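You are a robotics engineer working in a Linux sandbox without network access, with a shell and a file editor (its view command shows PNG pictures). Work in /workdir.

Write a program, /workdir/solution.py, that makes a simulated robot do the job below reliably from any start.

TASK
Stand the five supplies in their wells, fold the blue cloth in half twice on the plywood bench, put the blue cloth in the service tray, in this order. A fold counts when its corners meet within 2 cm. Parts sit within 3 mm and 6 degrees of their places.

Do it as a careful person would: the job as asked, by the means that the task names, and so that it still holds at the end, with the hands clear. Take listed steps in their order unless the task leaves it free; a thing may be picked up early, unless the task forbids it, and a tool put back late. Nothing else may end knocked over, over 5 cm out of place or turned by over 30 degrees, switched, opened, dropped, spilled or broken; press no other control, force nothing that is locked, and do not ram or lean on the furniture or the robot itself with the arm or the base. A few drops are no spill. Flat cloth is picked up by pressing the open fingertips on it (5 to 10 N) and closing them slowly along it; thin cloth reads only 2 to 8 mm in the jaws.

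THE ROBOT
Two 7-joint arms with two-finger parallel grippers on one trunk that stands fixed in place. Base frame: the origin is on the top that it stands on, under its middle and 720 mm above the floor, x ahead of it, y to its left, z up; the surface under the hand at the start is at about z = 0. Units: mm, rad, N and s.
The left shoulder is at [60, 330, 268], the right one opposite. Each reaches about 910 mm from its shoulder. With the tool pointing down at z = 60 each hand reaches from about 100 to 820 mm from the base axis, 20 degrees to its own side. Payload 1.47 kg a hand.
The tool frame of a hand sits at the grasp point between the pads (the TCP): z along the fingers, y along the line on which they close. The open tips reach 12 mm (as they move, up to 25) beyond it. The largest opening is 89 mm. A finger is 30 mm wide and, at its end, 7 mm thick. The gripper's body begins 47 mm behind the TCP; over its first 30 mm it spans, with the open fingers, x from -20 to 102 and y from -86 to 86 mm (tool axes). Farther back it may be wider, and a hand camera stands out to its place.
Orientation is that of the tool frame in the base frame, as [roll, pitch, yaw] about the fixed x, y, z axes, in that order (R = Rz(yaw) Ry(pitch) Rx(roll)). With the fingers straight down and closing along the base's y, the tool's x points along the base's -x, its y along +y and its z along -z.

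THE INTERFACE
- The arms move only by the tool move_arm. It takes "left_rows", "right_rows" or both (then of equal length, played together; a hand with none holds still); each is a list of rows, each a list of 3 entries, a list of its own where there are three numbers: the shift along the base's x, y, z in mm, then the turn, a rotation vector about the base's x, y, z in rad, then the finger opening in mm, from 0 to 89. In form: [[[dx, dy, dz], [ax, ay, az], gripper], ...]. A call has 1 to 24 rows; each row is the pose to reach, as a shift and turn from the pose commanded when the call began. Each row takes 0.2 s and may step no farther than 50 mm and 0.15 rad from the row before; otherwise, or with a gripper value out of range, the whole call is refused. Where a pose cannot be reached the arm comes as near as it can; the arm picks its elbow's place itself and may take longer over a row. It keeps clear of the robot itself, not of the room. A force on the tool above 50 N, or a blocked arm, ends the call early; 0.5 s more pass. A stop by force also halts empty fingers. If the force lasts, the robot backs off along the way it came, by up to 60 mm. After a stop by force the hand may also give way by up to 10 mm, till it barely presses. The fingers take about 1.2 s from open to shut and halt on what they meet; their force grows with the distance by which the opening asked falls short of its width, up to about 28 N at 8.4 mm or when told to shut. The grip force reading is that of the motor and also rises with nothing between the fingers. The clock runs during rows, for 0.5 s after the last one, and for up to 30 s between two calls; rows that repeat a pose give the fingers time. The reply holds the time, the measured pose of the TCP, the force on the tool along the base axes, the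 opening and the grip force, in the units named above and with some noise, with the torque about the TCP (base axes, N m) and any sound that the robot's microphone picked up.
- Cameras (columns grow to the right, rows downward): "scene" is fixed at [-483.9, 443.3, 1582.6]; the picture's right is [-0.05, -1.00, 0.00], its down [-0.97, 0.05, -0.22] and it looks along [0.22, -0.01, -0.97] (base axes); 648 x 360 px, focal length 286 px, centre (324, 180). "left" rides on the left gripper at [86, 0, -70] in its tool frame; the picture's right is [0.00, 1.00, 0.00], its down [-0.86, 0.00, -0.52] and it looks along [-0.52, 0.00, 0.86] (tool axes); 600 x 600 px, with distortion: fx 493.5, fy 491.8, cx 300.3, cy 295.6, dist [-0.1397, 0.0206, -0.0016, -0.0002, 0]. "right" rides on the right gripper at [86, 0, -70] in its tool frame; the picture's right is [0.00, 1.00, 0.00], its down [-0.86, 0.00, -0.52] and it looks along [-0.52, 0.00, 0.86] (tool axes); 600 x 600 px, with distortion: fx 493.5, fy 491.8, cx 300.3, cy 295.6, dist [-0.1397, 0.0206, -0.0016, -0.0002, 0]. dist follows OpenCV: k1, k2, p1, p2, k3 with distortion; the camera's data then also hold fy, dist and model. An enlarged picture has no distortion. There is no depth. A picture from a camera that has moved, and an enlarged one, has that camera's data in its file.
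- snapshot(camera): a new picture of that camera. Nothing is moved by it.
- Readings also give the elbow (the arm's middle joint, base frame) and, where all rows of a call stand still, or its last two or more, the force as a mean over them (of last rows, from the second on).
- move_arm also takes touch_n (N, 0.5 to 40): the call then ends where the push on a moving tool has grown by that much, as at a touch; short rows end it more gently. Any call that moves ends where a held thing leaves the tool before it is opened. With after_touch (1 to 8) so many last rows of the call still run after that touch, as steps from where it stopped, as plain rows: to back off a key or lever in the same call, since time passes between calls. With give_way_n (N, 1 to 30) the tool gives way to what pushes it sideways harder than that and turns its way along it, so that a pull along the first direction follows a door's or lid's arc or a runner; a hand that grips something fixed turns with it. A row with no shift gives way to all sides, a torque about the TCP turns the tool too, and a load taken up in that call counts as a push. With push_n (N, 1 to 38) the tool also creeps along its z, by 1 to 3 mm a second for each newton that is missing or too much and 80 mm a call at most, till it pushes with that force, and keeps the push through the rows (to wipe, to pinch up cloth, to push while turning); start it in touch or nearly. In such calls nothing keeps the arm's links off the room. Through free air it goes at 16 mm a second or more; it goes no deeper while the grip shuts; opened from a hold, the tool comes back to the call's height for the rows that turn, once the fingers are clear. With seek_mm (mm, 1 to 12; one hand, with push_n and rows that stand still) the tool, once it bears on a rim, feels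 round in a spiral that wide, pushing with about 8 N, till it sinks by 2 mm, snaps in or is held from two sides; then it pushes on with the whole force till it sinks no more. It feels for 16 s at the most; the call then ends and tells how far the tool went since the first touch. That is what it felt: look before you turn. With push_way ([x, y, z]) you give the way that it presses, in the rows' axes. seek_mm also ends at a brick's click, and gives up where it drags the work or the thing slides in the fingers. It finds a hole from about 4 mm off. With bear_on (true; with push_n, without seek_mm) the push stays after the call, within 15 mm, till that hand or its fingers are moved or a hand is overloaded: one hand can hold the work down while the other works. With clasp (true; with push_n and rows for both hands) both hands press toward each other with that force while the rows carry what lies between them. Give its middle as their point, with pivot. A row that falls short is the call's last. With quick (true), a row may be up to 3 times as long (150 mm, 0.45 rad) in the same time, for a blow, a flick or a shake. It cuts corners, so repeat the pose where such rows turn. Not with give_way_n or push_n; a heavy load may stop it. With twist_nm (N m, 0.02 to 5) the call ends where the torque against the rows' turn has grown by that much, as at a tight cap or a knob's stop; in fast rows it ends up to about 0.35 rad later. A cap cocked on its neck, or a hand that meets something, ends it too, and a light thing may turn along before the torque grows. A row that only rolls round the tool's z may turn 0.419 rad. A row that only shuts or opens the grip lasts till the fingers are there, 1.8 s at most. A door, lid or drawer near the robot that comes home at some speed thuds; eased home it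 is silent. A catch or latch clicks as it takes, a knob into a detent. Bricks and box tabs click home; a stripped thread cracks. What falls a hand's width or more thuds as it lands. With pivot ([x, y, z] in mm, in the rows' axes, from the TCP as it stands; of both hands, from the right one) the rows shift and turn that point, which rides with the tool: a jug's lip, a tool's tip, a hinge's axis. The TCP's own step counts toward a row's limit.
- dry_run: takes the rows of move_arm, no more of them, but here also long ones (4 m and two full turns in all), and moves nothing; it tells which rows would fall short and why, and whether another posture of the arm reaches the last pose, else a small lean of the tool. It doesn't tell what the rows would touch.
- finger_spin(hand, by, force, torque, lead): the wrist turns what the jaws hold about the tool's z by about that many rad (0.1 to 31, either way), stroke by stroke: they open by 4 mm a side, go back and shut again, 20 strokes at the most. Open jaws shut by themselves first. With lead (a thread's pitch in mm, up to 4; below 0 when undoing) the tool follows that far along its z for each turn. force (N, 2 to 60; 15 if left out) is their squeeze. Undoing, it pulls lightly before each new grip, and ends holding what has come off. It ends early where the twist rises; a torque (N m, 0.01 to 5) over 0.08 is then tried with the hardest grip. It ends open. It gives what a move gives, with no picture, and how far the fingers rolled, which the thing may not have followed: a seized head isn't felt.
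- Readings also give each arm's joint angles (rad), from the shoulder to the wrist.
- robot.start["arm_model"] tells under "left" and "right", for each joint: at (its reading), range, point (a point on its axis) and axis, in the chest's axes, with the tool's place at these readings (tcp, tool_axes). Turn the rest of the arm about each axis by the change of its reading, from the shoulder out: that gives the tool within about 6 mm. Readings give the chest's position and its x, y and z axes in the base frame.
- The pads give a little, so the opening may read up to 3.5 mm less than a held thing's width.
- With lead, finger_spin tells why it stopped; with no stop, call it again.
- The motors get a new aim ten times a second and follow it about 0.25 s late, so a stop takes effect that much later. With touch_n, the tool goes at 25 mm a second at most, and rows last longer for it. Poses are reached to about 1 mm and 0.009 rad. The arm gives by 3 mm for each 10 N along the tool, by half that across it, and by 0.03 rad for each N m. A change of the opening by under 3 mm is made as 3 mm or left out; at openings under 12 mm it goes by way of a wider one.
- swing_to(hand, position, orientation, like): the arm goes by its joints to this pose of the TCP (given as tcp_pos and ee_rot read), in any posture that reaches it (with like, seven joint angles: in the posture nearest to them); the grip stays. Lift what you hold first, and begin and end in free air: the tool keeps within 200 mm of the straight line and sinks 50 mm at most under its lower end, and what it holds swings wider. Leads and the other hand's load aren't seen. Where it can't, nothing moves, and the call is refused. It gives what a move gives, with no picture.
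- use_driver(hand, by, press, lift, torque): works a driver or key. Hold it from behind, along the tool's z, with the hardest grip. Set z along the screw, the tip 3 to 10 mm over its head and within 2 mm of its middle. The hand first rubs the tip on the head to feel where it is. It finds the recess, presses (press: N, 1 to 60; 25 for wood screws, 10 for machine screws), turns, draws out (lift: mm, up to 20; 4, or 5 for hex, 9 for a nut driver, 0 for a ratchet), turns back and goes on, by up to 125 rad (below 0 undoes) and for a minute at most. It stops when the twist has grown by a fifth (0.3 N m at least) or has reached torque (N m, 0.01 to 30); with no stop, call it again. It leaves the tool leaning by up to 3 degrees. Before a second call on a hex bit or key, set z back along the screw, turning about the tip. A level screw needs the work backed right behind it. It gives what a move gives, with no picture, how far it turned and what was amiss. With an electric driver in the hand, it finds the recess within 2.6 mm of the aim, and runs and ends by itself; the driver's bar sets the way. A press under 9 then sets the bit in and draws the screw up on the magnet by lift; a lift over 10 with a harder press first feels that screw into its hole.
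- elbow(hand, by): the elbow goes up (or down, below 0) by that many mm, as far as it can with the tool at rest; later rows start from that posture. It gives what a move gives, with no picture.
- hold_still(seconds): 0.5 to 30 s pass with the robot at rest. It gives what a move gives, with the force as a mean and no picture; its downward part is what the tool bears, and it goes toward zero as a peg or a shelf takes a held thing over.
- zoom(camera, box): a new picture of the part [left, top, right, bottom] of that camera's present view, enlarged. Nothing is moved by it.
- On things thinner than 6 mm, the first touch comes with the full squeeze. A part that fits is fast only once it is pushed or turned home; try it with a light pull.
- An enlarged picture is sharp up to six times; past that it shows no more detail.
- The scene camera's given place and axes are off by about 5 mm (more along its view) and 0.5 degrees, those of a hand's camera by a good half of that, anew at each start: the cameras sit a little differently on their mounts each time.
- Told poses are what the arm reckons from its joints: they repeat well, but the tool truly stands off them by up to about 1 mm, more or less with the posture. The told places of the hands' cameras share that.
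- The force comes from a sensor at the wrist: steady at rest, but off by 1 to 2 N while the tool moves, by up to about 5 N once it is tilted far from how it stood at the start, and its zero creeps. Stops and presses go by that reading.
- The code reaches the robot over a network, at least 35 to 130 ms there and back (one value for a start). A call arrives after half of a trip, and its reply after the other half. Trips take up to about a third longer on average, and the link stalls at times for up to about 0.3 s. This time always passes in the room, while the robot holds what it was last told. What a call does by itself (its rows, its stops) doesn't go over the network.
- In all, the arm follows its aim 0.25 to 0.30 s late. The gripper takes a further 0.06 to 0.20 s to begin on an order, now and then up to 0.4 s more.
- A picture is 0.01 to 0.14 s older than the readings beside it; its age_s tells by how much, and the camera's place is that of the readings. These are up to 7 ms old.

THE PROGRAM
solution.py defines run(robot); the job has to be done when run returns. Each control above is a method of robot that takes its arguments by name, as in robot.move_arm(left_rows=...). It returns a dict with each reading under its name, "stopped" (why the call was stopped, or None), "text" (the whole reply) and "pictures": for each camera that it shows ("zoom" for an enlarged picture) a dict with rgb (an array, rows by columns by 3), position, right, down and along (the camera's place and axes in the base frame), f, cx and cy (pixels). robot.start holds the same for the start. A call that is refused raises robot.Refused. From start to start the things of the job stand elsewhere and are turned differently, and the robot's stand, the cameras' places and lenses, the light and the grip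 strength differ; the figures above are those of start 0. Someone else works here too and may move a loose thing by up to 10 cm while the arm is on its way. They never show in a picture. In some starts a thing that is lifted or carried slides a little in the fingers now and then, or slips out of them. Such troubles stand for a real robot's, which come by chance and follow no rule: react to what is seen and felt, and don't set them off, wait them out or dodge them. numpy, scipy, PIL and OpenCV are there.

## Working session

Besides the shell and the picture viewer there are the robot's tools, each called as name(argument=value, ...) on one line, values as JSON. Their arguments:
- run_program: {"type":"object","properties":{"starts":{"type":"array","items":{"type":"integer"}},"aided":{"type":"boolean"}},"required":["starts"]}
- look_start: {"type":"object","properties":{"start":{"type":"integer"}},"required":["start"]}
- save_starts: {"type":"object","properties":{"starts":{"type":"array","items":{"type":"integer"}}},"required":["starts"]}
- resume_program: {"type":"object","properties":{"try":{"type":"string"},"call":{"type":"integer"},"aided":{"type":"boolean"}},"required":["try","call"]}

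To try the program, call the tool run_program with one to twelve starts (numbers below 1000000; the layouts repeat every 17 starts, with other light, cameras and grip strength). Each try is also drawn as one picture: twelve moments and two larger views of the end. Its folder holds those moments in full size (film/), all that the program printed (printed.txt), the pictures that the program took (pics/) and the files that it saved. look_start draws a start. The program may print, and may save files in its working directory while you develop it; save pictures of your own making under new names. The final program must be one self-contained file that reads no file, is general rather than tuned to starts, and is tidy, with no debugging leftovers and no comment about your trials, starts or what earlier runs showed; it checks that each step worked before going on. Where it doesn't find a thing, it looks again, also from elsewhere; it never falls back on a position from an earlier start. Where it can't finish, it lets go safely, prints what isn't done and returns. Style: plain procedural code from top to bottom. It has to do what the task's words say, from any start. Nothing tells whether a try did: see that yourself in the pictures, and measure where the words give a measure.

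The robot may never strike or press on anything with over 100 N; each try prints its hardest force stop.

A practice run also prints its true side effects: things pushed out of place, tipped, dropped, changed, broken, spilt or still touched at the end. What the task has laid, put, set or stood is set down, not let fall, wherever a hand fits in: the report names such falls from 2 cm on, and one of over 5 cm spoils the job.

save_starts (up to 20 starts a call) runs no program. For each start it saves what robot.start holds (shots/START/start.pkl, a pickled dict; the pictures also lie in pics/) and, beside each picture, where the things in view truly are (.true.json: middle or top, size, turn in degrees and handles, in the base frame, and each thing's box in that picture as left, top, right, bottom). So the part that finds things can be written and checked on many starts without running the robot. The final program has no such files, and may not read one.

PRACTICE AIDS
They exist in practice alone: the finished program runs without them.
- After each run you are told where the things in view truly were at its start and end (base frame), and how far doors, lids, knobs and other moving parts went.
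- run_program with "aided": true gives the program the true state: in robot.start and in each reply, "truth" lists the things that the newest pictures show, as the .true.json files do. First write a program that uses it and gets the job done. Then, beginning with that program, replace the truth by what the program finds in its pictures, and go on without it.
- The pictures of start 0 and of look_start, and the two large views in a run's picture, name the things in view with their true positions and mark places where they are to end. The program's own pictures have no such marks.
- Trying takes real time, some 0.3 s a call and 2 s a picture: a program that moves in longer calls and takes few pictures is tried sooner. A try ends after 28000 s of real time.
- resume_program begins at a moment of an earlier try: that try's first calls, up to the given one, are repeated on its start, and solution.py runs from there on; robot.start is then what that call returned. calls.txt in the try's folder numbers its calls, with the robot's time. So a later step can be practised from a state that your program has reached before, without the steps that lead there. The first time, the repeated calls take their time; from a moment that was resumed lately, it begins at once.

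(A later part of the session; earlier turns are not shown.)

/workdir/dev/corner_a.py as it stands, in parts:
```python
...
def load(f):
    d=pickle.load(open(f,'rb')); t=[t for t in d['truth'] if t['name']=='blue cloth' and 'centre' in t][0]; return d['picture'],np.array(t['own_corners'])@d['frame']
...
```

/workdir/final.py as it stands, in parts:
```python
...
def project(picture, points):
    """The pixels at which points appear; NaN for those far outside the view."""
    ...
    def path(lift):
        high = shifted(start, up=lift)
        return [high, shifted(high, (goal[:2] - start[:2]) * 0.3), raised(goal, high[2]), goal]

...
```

run_program(starts=[140,141,142,143,144,145,146,147,148,149], aided=false)

```text
start 140: the program ran to its end; ended at 1523 s after 695 calls; force stops 0; side effects: none; picture: runs/119_start140/film.png
truly, at the start (base frame, mm): contact spray can middle [235.0, 30.0, 62.0], turned 41.0 degrees; flux bottle middle [128.0, -6.0, 47.0], turned 164.0 degrees; solder tube middle [314.0, 61.0, 47.0], turned -116.0 degrees; glue tube middle [131.0, -85.0, 10.0], turned 129.0 degrees; paste jar middle [188.0, 87.0, 36.0], turned 138.0 degrees; blue cloth middle [640.0, -556.0, 21.0], its own corners [[640.0, -674.0, 1.0], [713.0, -604.0, 1.0], [637.0, -485.0, 1.0], [590.0, -624.0, 6.0]], 21% lying open; plywood bench top [134.0, -219.0, 0.0], turned 135.0 degrees; service tray top [370.0, -153.0, 4.0], turned 135.0 degrees; service tray middle [346.0, -177.0, 15.0], turned 135.0 degrees; supplies mat middle [176.0, 69.0, 6.0], turned 131.0 degrees
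truly, at the end (base frame, mm): contact spray can middle [328.0, -332.0, 54.0], turned 53.0 degrees; flux bottle middle [292.0, -295.0, 39.0], turned -160.0 degrees; solder tube middle [262.0, -265.0, 39.0], turned -117.0 degrees; glue tube middle [233.0, -236.0, 34.0], turned -20.0 degrees; paste jar middle [196.0, -199.0, 28.0], turned -178.0 degrees; blue cloth middle [367.0, -152.0, 9.0], its own corners [[481.0, -154.0, 13.0], [471.0, -154.0, 20.0], [477.0, -162.0, 7.0], [480.0, -149.0, 9.0]], 26% lying open; plywood bench top [134.0, -219.0, 0.0], turned 135.0 degrees; service tray top [371.0, -153.0, 4.0], turned 135.0 degrees; supplies mat middle [176.0, 69.0, 6.0], turned 131.0 degrees
The job is done.

start 141: the program ran to its end; ended at 1391 s after 625 calls; force stops 0; side effects: none; picture: runs/119_start141/film.png
truly, at the start (base frame, mm): contact spray can middle [87.0, -57.0, 19.0], turned 140.0 degrees; flux bottle middle [132.0, 176.0, 47.0], turned 153.0 degrees; paste jar middle [249.0, 142.0, 36.0], turned -78.0 degrees; blue cloth middle [589.0, -484.0, 22.0], its own corners [[658.0, -576.0, 10.0], [662.0, -492.0, 1.0], [576.0, -359.0, 2.0], [535.0, -576.0, 1.0]], 23% lying open; service tray top [335.0, -117.0, 4.0], turned 135.0 degrees; service tray middle [311.0, -141.0, 15.0], turned 135.0 degrees; supplies mat middle [183.0, 85.0, 6.0], turned 141.0 degrees
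truly, at the end (base frame, mm): contact spray can middle [293.0, -296.0, 54.0], turned 94.0 degrees; flux bottle middle [257.0, -260.0, 39.0], turned -171.0 degrees; solder tube middle [226.0, -229.0, 39.0], turned 66.0 degrees; glue tube middle [197.0, -201.0, 34.0], turned 9.0 degrees; paste jar middle [162.0, -164.0, 28.0], turned -46.0 degrees; blue cloth middle [559.0, -349.0, 17.0], its own corners [[570.0, -362.0, 9.0], [635.0, -392.0, 18.0], [622.0, -348.0, 1.0], [519.0, -296.0, 2.0]], 20% lying open; plywood bench top [99.0, -184.0, 0.0], turned 135.0 degrees; service tray top [335.0, -117.0, 4.0], turned 135.0 degrees; supplies mat middle [183.0, 85.0, 6.0], turned 141.0 degrees
Not done: the cloth does not lie folded in the tray.

start 142: the program ran to its end; ended at 1283 s after 604 calls; force stops 0; side effects: none; picture: runs/119_start142/film.png
truly, at the start (base frame, mm): contact spray can middle [184.0, 59.0, 62.0], turned 41.0 degrees; flux bottle middle [196.0, -39.0, 47.0], turned -137.0 degrees; paste jar middle [240.0, 6.0, 36.0], turned -123.0 degrees; blue cloth middle [583.0, -537.0, 22.0], its own corners [[600.0, -658.0, 1.0], [649.0, -555.0, 1.0], [581.0, -459.0, 1.0], [526.0, -615.0, 2.0]], 22% lying open; plywood bench top [134.0, -219.0, 0.0], turned 135.0 degrees; service tray top [370.0, -153.0, 4.0], turned 135.0 degrees; service tray middle [346.0, -177.0, 15.0], turned 135.0 degrees; supplies mat middle [198.0, 42.0, 6.0], turned 134.0 degrees
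truly, at the end (base frame, mm): contact spray can middle [328.0, -330.0, 54.0], turned 65.0 degrees; flux bottle middle [293.0, -296.0, 39.0], turned -89.0 degrees; solder tube middle [261.0, -265.0, 39.0], turned 175.0 degrees; glue tube middle [233.0, -236.0, 34.0], turned -49.0 degrees; paste jar middle [196.0, -199.0, 28.0], turned -80.0 degrees; blue cloth middle [366.0, -163.0, 13.0], its own corners [[466.0, -209.0, 7.0], [469.0, -208.0, 10.0], [464.0, -212.0, 10.0], [465.0, -208.0, 5.0]], 21% lying open; plywood bench top [134.0, -219.0, 0.0], turned 135.0 degrees; service tray top [371.0, -153.0, 4.0], turned 135.0 degrees; supplies mat middle [198.0, 42.0, 6.0], turned 134.0 degrees
The job is done.

start 143: the program ran to its end; ended at 790 s after 370 calls; force stops 0; side effects: none; picture: runs/119_start143/film.png
truly, at the start (base frame, mm): contact spray can middle [141.0, -39.0, 62.0], turned -34.0 degrees; flux bottle middle [105.0, 116.0, 47.0], turned -11.0 degrees; glue tube middle [243.0, 185.0, 10.0], turned -52.0 degrees; paste jar middle [233.0, 48.0, 36.0], turned 19.0 degrees; blue cloth middle [528.0, -497.0, 20.0], its own corners [[628.0, -580.0, 9.0], [605.0, -502.0, 1.0], [489.0, -401.0, 1.0], [509.0, -562.0, 26.0]], 24% lying open; plywood bench top [99.0, -184.0, 0.0], turned 135.0 degrees; service tray top [335.0, -117.0, 4.0], turned 135.0 degrees; service tray middle [311.0, -141.0, 15.0], turned 135.0 degrees
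truly, at the end (base frame, mm): contact spray can middle [293.0, -295.0, 54.0], turned 2.0 degrees; flux bottle middle [258.0, -260.0, 39.0], turned 25.0 degrees; solder tube middle [226.0, -230.0, 39.0], turned -160.0 degrees; glue tube middle [197.0, -200.0, 34.0], turned 69.0 degrees; paste jar middle [161.0, -165.0, 28.0], turned 64.0 degrees; blue cloth middle [329.0, -123.0, 13.0], its own corners [[427.0, -167.0, 9.0], [435.0, -164.0, 6.0], [434.0, -160.0, 5.0], [426.0, -168.0, 5.0]], 22% lying open; plywood bench top [99.0, -184.0, 0.0], turned 135.0 degrees; service tray top [335.0, -117.0, 4.0], turned 135.0 degrees; supplies mat middle [163.0, 76.0, 6.0], turned 132.0 degrees
The job is done.

start 144: the program ran to its end; ended at 852 s after 580 calls; force stops 0; side effects: none; picture: runs/119_start144/film.png
truly, at the start (base frame, mm): contact spray can middle [76.0, 152.0, 19.0], turned -132.0 degrees; flux bottle middle [118.0, 45.0, 47.0], turned 135.0 degrees; solder tube middle [151.0, -103.0, 12.0], turned 139.0 degrees; glue tube middle [312.0, 3.0, 42.0], turned -110.0 degrees; paste jar middle [273.0, 175.0, 22.0], turned -47.0 degrees; blue cloth middle [590.0, -598.0, 21.0], its own corners [[658.0, -687.0, 8.0], [667.0, -590.0, 1.0], [561.0, -501.0, 1.0], [540.0, -690.0, 1.0]], 20% lying open; service tray top [370.0, -153.0, 4.0], turned 135.0 degrees; service tray middle [346.0, -177.0, 15.0], turned 135.0 degrees; supplies mat middle [205.0, 35.0, 6.0], turned 135.0 degrees
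truly, at the end (base frame, mm): contact spray can middle [332.0, -335.0, 54.0], turned 163.0 degrees; flux bottle middle [295.0, -300.0, 39.0], turned 171.0 degrees; solder tube middle [264.0, -269.0, 39.0], turned 77.0 degrees; glue tube middle [235.0, -242.0, 34.0], turned -71.0 degrees; paste jar middle [330.0, 150.0, 24.0], turned 11.0 degrees; blue cloth middle [590.0, -598.0, 21.0], its own corners [[658.0, -687.0, 8.0], [667.0, -590.0, 1.0], [561.0, -501.0, 1.0], [540.0, -690.0, 1.0]], 20% lying open; plywood bench top [134.0, -219.0, 0.0], turned 135.0 degrees; service tray top [371.0, -156.0, 4.0], turned 136.0 degrees; supplies mat middle [205.0, 35.0, 6.0], turned 135.0 degrees
Not done: paste jar not in the wells; the cloth is neither folded nor in the tray.

start 145: the program ran to its end; ended at 762 s after 364 calls; force stops 0; side effects: none; picture: runs/119_start145/film.png
truly, at the start (base frame, mm): contact spray can middle [290.0, 58.0, 62.0], turned -96.0 degrees; flux bottle middle [159.0, -37.0, 47.0], turned -71.0 degrees; solder tube middle [236.0, 121.0, 47.0], turned -118.0 degrees; glue tube middle [118.0, 16.0, 42.0], turned 119.0 degrees; paste jar middle [198.0, 58.0, 36.0], turned 125.0 degrees; blue cloth middle [648.0, -522.0, 22.0], its own corners [[683.0, -641.0, 5.0], [724.0, -525.0, 1.0], [661.0, -422.0, 1.0], [553.0, -574.0, 1.0]], 21% lying open; plywood bench top [134.0, -219.0, 0.0], turned 135.0 degrees; service tray top [370.0, -153.0, 4.0], turned 135.0 degrees; service tray middle [346.0, -177.0, 15.0], turned 135.0 degrees; supplies mat middle [203.0, 56.0, 6.0], turned 124.0 degrees
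truly, at the end (base frame, mm): contact spray can middle [328.0, -327.0, 54.0], turned -97.0 degrees; flux bottle middle [291.0, -291.0, 39.0], turned 9.0 degrees; solder tube middle [261.0, -259.0, 39.0], turned -70.0 degrees; glue tube middle [233.0, -231.0, 34.0], turned -173.0 degrees; paste jar middle [197.0, -194.0, 28.0], turned 177.0 degrees; blue cloth middle [373.0, -145.0, 8.0], its own corners [[482.0, -150.0, 16.0], [485.0, -144.0, 9.0], [485.0, -147.0, 9.0], [486.0, -154.0, 5.0]], 25% lying open; plywood bench top [134.0, -219.0, 0.0], turned 135.0 degrees; service tray top [371.0, -149.0, 4.0], turned 134.0 degrees; supplies mat middle [203.0, 56.0, 6.0], turned 124.0 degrees
The job is done.

start 146: the program ran to its end; ended at 901 s after 452 calls; force stops 0; side effects: none; picture: runs/119_start146/film.png
truly, at the start (base frame, mm): contact spray can middle [208.0, 76.0, 62.0], turned 38.0 degrees; flux bottle middle [143.0, 117.0, 47.0], turned -117.0 degrees; paste jar middle [297.0, 72.0, 36.0], turned -89.0 degrees; blue cloth middle [633.0, -511.0, 19.0], its own corners [[647.0, -644.0, 1.0], [702.0, -546.0, 2.0], [656.0, -405.0, 1.0], [554.0, -566.0, 1.0]], 27% lying open; service tray top [370.0, -153.0, 4.0], turned 135.0 degrees; service tray middle [346.0, -177.0, 15.0], turned 135.0 degrees; supplies mat middle [210.0, 62.0, 6.0], turned 123.0 degrees
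truly, at the end (base frame, mm): contact spray can middle [316.0, -328.0, 54.0], turned 13.0 degrees; flux bottle middle [281.0, -292.0, 39.0], turned -90.0 degrees; solder tube middle [251.0, -259.0, 39.0], turned 10.0 degrees; glue tube middle [225.0, -230.0, 34.0], turned 110.0 degrees; paste jar middle [190.0, -192.0, 28.0], turned -56.0 degrees; blue cloth middle [366.0, -154.0, 10.0], its own corners [[473.0, -181.0, 14.0], [473.0, -187.0, 5.0], [475.0, -184.0, 6.0], [475.0, -180.0, 12.0]], 24% lying open; plywood bench top [134.0, -219.0, 0.0], turned 135.0 degrees; service tray top [365.0, -151.0, 4.0], turned 133.0 degrees; supplies mat middle [210.0, 62.0, 6.0], turned 123.0 degrees
The job is done.

start 147: the program ran to its end; ended at 786 s after 457 calls; force stops 0; side effects: none; picture: runs/119_start147/film.png
truly, at the start (base frame, mm): contact spray can middle [71.0, -66.0, 19.0], turned -42.0 degrees; paste jar middle [223.0, 145.0, 36.0], turned 16.0 degrees; blue cloth middle [559.0, -481.0, 20.0], its own corners [[606.0, -585.0, 5.0], [625.0, -489.0, 1.0], [538.0, -397.0, 1.0], [461.0, -554.0, 1.0]], 21% lying open; plywood bench top [99.0, -184.0, 0.0], turned 135.0 degrees; service tray top [335.0, -117.0, 4.0], turned 135.0 degrees; service tray middle [311.0, -141.0, 15.0], turned 135.0 degrees; supplies mat middle [145.0, 99.0, 6.0], turned 138.0 degrees
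truly, at the end (base frame, mm): contact spray can middle [293.0, -293.0, 54.0], turned -138.0 degrees; flux bottle middle [258.0, -257.0, 39.0], turned -5.0 degrees; solder tube middle [226.0, -226.0, 39.0], turned -24.0 degrees; glue tube middle [199.0, -198.0, 34.0], turned 24.0 degrees; paste jar middle [162.0, -160.0, 28.0], turned 44.0 degrees; blue cloth middle [332.0, -123.0, 9.0], its own corners [[442.0, -156.0, 11.0], [442.0, -155.0, 12.0], [435.0, -156.0, 13.0], [437.0, -160.0, 6.0]], 24% lying open; plywood bench top [99.0, -184.0, 0.0], turned 135.0 degrees; service tray top [336.0, -114.0, 4.0], turned 135.0 degrees; supplies mat middle [145.0, 99.0, 6.0], turned 138.0 degrees
The job is done.

start 148: the program ran to its end; ended at 668 s after 329 calls; force stops 0; side effects: none; picture: runs/119_start148/film.png
truly, at the start (base frame, mm): contact spray can middle [378.0, 98.0, 19.0], turned 134.0 degrees; solder tube middle [273.0, -32.0, 47.0], turned 105.0 degrees; paste jar middle [191.0, 27.0, 36.0], turned -174.0 degrees; blue cloth middle [538.0, -599.0, 20.0], its own corners [[578.0, -715.0, 1.0], [611.0, -613.0, 1.0], [508.0, -500.0, 1.0], [458.0, -667.0, 22.0]], 24% lying open; service tray top [370.0, -153.0, 4.0], turned 135.0 degrees; service tray middle [346.0, -177.0, 15.0], turned 135.0 degrees; supplies mat middle [211.0, 40.0, 6.0], turned 134.0 degrees
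truly, at the end (base frame, mm): contact spray can middle [328.0, -331.0, 54.0], turned -166.0 degrees; flux bottle middle [292.0, -295.0, 39.0], turned 73.0 degrees; solder tube middle [261.0, -264.0, 39.0], turned 117.0 degrees; glue tube middle [234.0, -236.0, 34.0], turned -141.0 degrees; paste jar middle [198.0, -198.0, 28.0], turned -118.0 degrees; blue cloth middle [368.0, -156.0, 8.0], its own corners [[478.0, -165.0, 8.0], [479.0, -162.0, 7.0], [476.0, -169.0, 5.0], [474.0, -165.0, 15.0]], 25% lying open; plywood bench top [134.0, -219.0, 0.0], turned 135.0 degrees; service tray top [371.0, -152.0, 4.0], turned 135.0 degrees; supplies mat middle [211.0, 40.0, 6.0], turned 134.0 degrees
The job is done.

start 149: the program ran to its end; ended at 1583 s after 693 calls; force stops 0; side effects: none; picture: runs/119_start149/film.png
truly, at the start (base frame, mm): contact spray can middle [101.0, 124.0, 62.0], turned 129.0 degrees; flux bottle middle [318.0, 120.0, 16.0], turned 134.0 degrees; solder tube middle [179.0, -13.0, 47.0], turned -146.0 degrees; glue tube middle [150.0, 64.0, 42.0], turned -146.0 degrees; paste jar middle [223.0, 130.0, 36.0], turned 120.0 degrees; blue cloth middle [591.0, -548.0, 19.0], its own corners [[650.0, -647.0, 12.0], [660.0, -549.0, 1.0], [571.0, -490.0, 1.0], [485.0, -640.0, 1.0]], 23% lying open; plywood bench top [99.0, -184.0, 0.0], turned 135.0 degrees; service tray top [335.0, -117.0, 4.0], turned 135.0 degrees; service tray middle [311.0, -141.0, 15.0], turned 135.0 degrees; supplies mat middle [160.0, 68.0, 6.0], turned 134.0 degrees
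truly, at the end (base frame, mm): contact spray can middle [292.0, -295.0, 54.0], turned 164.0 degrees; flux bottle middle [257.0, -260.0, 39.0], turned -121.0 degrees; solder tube middle [226.0, -228.0, 39.0], turned -90.0 degrees; glue tube middle [198.0, -199.0, 34.0], turned -90.0 degrees; paste jar middle [162.0, -163.0, 28.0], turned 152.0 degrees; blue cloth middle [333.0, -118.0, 8.0], its own corners [[442.0, -138.0, 6.0], [434.0, -122.0, 13.0], [446.0, -117.0, 12.0], [448.0, -118.0, 11.0]], 26% lying open; plywood bench top [99.0, -184.0, 0.0], turned 135.0 degrees; service tray top [336.0, -117.0, 4.0], turned 135.0 degrees; supplies mat middle [160.0, 68.0, 6.0], turned 134.0 degrees
The job is done.
```

```bash
cd /workdir; cp solution.py dev/old/batch119.py; cp final.py solution.py; ls runs/119_start144 runs/119_start144/pics | head -20; ls runs/119_start144/pics | wc -l; ls runs/119_start144/pics | tail -150 | grep png | tr '\n' ' '; awk '{print $1,$2,$4}' runs/119_start144/calls.txt | sed -n '150,580p' | awk '{printf "%s:%s:%s ", $1, $2, substr($3,1,4)} END {print ""}'
```

```text
runs/119_start144:
calls.txt
film
film.png
pics
printed.txt
solution.py

runs/119_start144/pics:
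000_left.json
000_left.png
000_right.json
000_right.png
000_scene.json
000_scene.png
002_left.json
002_left.png
006_right.json
006_right.png
009_right.json
236
239_left.png 241_left.png 243_left.png 249_left.png 256_left.png 258_left.png 261_left.png 263_left.png 270_left.png 272_left.png 275_left.png 277_left.png 297_left.png 299_left.png 302_left.png 304_left.png 306_left.png 308_left.png 310_left.png 312_left.png 318_left.png 330_left.png 332_left.png 335_left.png 337_left.png 342_left.png 373_left.png 375_left.png 377_left.png 379_left.png 384_left.png 400_left.png 431_left.png 433_left.png 435_left.png 437_left.png 444_left.png 446_left.png 448_left.png 450_left.png 459_left.png 461_left.png 463_left.png 465_left.png 467_left.png 469_left.png 471_left.png 473_left.png 478_left.png 491_left.png 505_left.png 510_left.png 525_left.png 538_left.png 553_left.png 555_left.png 557_left.png 559_left.png 561_left.png 577_left.png 579_left.png 581_left.png 583_left.png 585_left.png 587_left.png 589_left.png 591_left.png 611_left.png 613_left.png 615_left.png 617_left.png 625_left.png 627_left.png 629_left.png 631_left.png 150:243.8:snap 151:245.8:swin 152:245.9:snap 153:247.8:swin 154:247.9:snap 155:251.5:dry_ 156:252.8:swin 157:252.9:dry_ 158:254.1:move 159:254.2:snap 160:255.3:move 161:258.2:move 162:259.6:move 163:259.7:dry_ 164:260.8:move 165:260.9:dry_ 166:262.5:move 167:264.9:move 168:266.4:move 169:268.0:move 170:268.2:dry_ 171:272.1:swin 172:272.2:dry_ 173:273.4:move 174:273.6:snap 175:274.8:move 176:277.6:move 177:279.1:move 178:279.2:dry_ 179:280.7:move 180:280.8:dry_ 181:285.2:move 182:287.5:move 183:289.2:move 184:290.5:move 185:292.1:move 186:292.3:dry_ 187:296.4:swin 188:296.5:dry_ 189:297.8:move 190:297.8:snap 191:298.9:move 192:301.4:move 193:302.8:move 194:304.2:move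 195:307.3:swin 196:308.6:move 197:308.7:snap 198:312.3:swin 199:312.4:snap 200:314.4:swin 201:314.5:snap 202:316.8:swin 203:316.9:snap 204:320.5:dry_ 205:321.8:swin 206:321.9:dry_ 207:323.1:move 208:323.2:snap 209:324.3:move 210:326.5:move 211:327.9:move 212:329.4:move 213:332.1:swin 214:333.5:move 215:333.6:snap 216:335.6:swin 217:335.7:snap 218:337.6:swin 219:337.7:snap 220:339.6:swin 221:339.7:snap 222:345.7:move 223:346.7:move 224:348.9:swin 225:350.3:move 226:350.4:snap 227:353.8:swin 228:353.9:snap 229:355.8:swin 230:355.9:snap 231:357.7:swin 232:357.8:snap 233:363.6:move 234:365.3:swin 235:365.4:dry_ 236:366.8:move 237:368.8:move 238:371.5:move 239:372.3:move 240:373.4:move 241:375.4:move 242:378.0:move 243:378.9:move 244:379.9:move 245:382.1:move 246:384.8:move 247:385.6:move 248:386.6:move 249:389.4:swin 250:390.8:move 251:390.9:snap 252:394.5:swin 253:394.6:snap 254:396.7:swin 255:396.8:snap 256:399.0:swin 257:399.1:snap 258:405.7:swin 259:405.8:snap 260:407.8:swin 261:407.9:snap 262:409.8:swin 263:409.9:snap 264:411.9:swin 265:411.9:snap 266:416.4:dry_ 267:420.1:swin 268:420.2:dry_ 269:422.0:move 270:422.1:snap 271:423.2:move 272:426.4:move 273:427.9:move 274:427.9:dry_ 275:429.1:move 276:429.2:dry_ 277:431.4:move 278:432.7:move 279:434.3:move 280:437.4:swin 281:438.8:move 282:438.9:snap 283:442.2:swin 284:442.3:snap 285:444.2:swin 286:444.4:snap 287:446.2:swin 288:446.3:snap 289:450.4:dry_ 290:451.8:swin 291:451.8:dry_ 292:453.1:move 293:453.2:snap 294:454.2:move 295:457.1:move 296:458.5:move 297:458.6:dry_ 298:459.8:move 299:459.8:dry_ 300:461.2:move 301:463.5:move 302:464.7:move 303:466.4:move 304:468.0:move 305:472.3:swin 306:472.4:dry_ 307:473.9:move 308:475.8:move 309:478.2:move 310:479.0:move 311:480.1:move 312:481.9:move 313:484.3:move 314:485.1:move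 315:486.2:move 316:488.0:move 317:490.4:move 318:491.4:move 319:492.6:move 320:495.7:swin 321:497.1:move 322:497.2:snap 323:500.8:swin 324:500.9:snap 325:503.6:swin 326:503.7:snap 327:506.8:swin 328:506.9:snap 329:511.3:dry_ 330:515.3:swin 331:515.4:dry_ 332:516.6:move 333:516.7:snap 334:517.8:move 335:520.6:move 336:522.1:move 337:522.2:dry_ 338:523.3:move 339:523.4:dry_ 340:524.7:move 341:527.0:move 342:528.3:move 343:530.0:move 344:530.2:dry_ 345:534.3:swin 346:534.4:dry_ 347:535.7:move 348:535.8:snap 349:536.8:move 350:539.7:move 351:541.1:move 352:541.2:dry_ 353:542.3:move 354:542.4:dry_ 355:543.6:move 356:546.0:move 357:547.3:move 358:548.9:move 359:550.4:move 360:554.6:swin 361:554.7:dry_ 362:556.3:move 363:558.0:move 364:560.4:move 365:561.3:move 366:562.3:move 367:564.1:move 368:566.6:move 369:567.4:move 370:568.5:move 371:570.3:move 372:572.7:move 373:573.5:move 374:574.6:move 375:577.6:swin 376:579.0:move 377:579.1:snap 378:581.1:swin 379:581.2:snap 380:583.3:swin 381:583.4:snap 382:585.3:swin 383:585.4:snap 384:590.9:move 385:591.8:move 386:594.0:swin 387:595.4:move 388:595.5:snap 389:598.9:swin 390:599.0:snap 391:600.9:swin 392:600.9:snap 393:602.8:swin 394:602.8:snap 395:606.4:dry_ 396:606.5:dry_ 397:606.6:dry_ 398:606.7:dry_ 399:606.8:dry_ 400:606.9:dry_ 401:609.2:swin 402:609.3:snap 403:612.8:swin 404:612.9:snap 405:615.0:swin 406:615.1:snap 407:617.4:swin 408:617.4:snap 409:623.3:swin 410:623.4:snap 411:625.4:swin 412:625.5:snap 413:627.6:swin 414:627.6:snap 415:629.5:swin 416:629.6:snap 417:632.9:dry_ 418:637.4:swin 419:637.5:dry_ 420:639.1:move 421:639.2:snap 422:640.4:move 423:643.3:move 424:644.7:move 425:648.5:move 426:651.1:move 427:652.3:move 428:653.8:move 429:653.9:dry_ 430:655.5:swin 431:655.5:dry_ 432:656.6:move 433:656.7:snap 434:657.9:move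 435:660.8:move 436:662.2:move 437:663.5:move 438:663.8:dry_ 439:666.8:move 440:670.5:move 441:674.7:move 442:675.9:move 443:677.2:move 444:679.8:swin 445:681.2:move 446:681.3:snap 447:681.6:dry_ 448:686.0:swin 449:686.1:dry_ 450:687.3:move 451:687.4:snap 452:688.5:move 453:691.4:move 454:692.8:move 455:692.9:dry_ 456:694.0:move 457:694.1:dry_ 458:695.7:move 459:698.0:move 460:699.3:move 461:700.9:move 462:701.0:dry_ 463:703.0:swin 464:703.0:dry_ 465:704.5:move 466:704.6:snap 467:705.7:move 468:708.5:move 469:710.0:move 470:713.8:move 471:716.2:move 472:717.6:move 473:719.3:move 474:719.4:dry_ 475:722.3:swin 476:722.4:dry_ 477:723.5:move 478:723.6:snap 479:724.6:move 480:727.5:move 481:728.9:move 482:730.0:move 483:730.1:dry_ 484:732.8:move 485:736.4:move 486:739.2:move 487:748.1:move 488:749.4:move 489:750.8:move 490:753.3:swin 491:754.7:move 492:754.8:snap 493:757.7:swin 494:757.8:snap 495:761.1:swin 496:761.2:snap 497:763.3:swin 498:763.4:snap 499:765.2:swin 500:765.3:snap 501:768.8:dry_ 502:768.9:dry_ 503:769.0:dry_ 504:769.0:dry_ 505:769.1:dry_ 506:769.2:dry_ 507:769.3:dry_ 508:769.4:dry_ 509:769.5:dry_ 510:769.6:dry_ 511:769.7:dry_ 512:769.7:dry_ 513:769.9:dry_ 514:770.0:dry_ 515:772.2:swin 516:772.3:snap 517:775.9:swin 518:776.0:snap 519:777.9:swin 520:778.0:snap 521:780.3:swin 522:780.4:snap 523:784.5:swin 524:784.6:snap 525:786.6:swin 526:786.7:snap 527:788.8:swin 528:788.9:snap 529:790.8:swin 530:790.9:snap 531:794.7:move 532:796.4:swin 533:796.4:dry_ 534:797.9:move 535:799.9:move 536:802.6:move 537:803.4:move 538:804.4:move 539:806.5:move 540:809.1:move 541:810.0:move 542:811.0:move 543:813.0:move 544:815.7:move 545:816.5:move 546:817.6:move 547:820.5:swin 548:821.4:move 549:821.5:snap 550:824.9:swin 551:825.0:snap 552:827.0:swin 553:827.1:snap 554:828.9:swin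 555:829.0:snap 556:832.6:move 557:833.6:move 558:836.1:swin 559:837.5:move 560:837.5:snap 561:841.2:swin 562:841.3:snap 563:843.3:swin 564:843.4:snap 565:845.7:swin 566:845.8:snap 567:850.9:swin 568:852.3:move 
```

View /workdir/runs/119_start144/film.png

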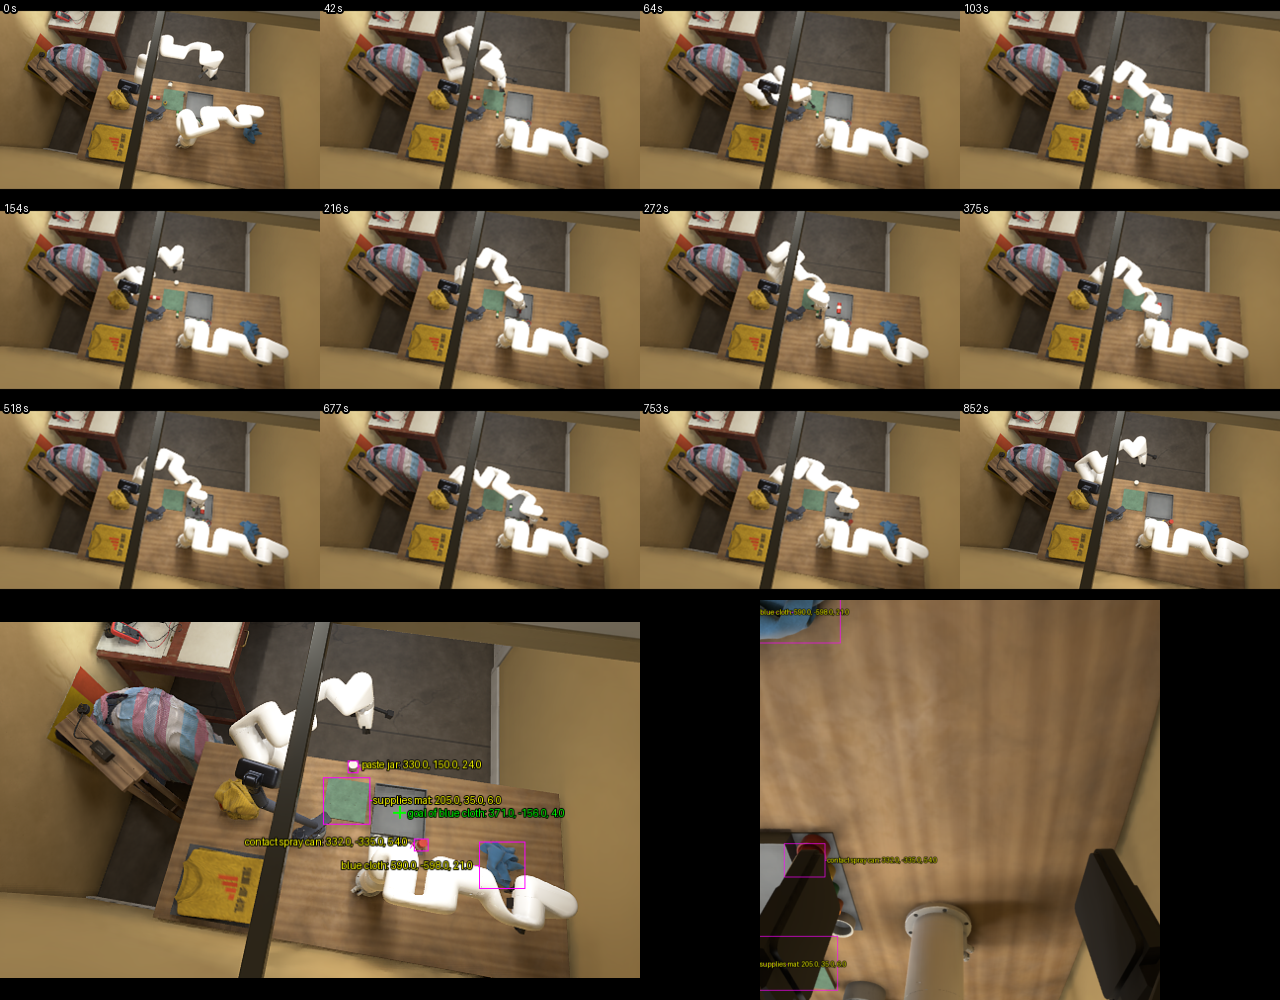

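```bash
cd /workdir; cat > /tmp/jar.py <<'EOF'
import json, glob, cv2, numpy as np, sys
sys.path.insert(0,'/workdir')
import final as F
fs = sorted(glob.glob('runs/119_start144/pics/*_left.png'))
print(json.load(open(fs[3][:-4]+'.json')).keys())
tiles=[]
for f in fs:
    j=json.load(open(f[:-4]+'.json'))
    pic={k:(np.array(v) if isinstance(v,list) else v) for k,v in j.items()}
    im=cv2.imread(f)
    q=F.project(pic,[305,160,24.])
    if np.isnan(q).any() or not (30<q[0]<570 and 30<q[1]<570): continue
    d=np.linalg.norm(pic['position']-[305,160,24]); r=int(75*493/d)
    t=cv2.getRectSubPix(im,(2*r,2*r),(float(q[0]),float(q[1]))); t=cv2.resize(t,(160,160))
    cv2.putText(t,f.split('/')[-1][:3],(2,14),0,0.5,(255,255,255),1); tiles.append(t)
print(len(tiles))
tiles=tiles[:32]+tiles[-8:]
while len(tiles)%8: tiles.append(np.zeros((160,160,3),np.uint8))
cv2.imwrite('/tmp/jar.png',np.vstack([np.hstack(tiles[i:i+8]) for i in range(0,len(tiles),8)]))
EOF
python3 /tmp/jar.py
```

```text
dict_keys(['position', 'right', 'down', 'along', 'f', 'cx', 'cy', 'fy', 'dist', 'model', 'age_s'])
60
```

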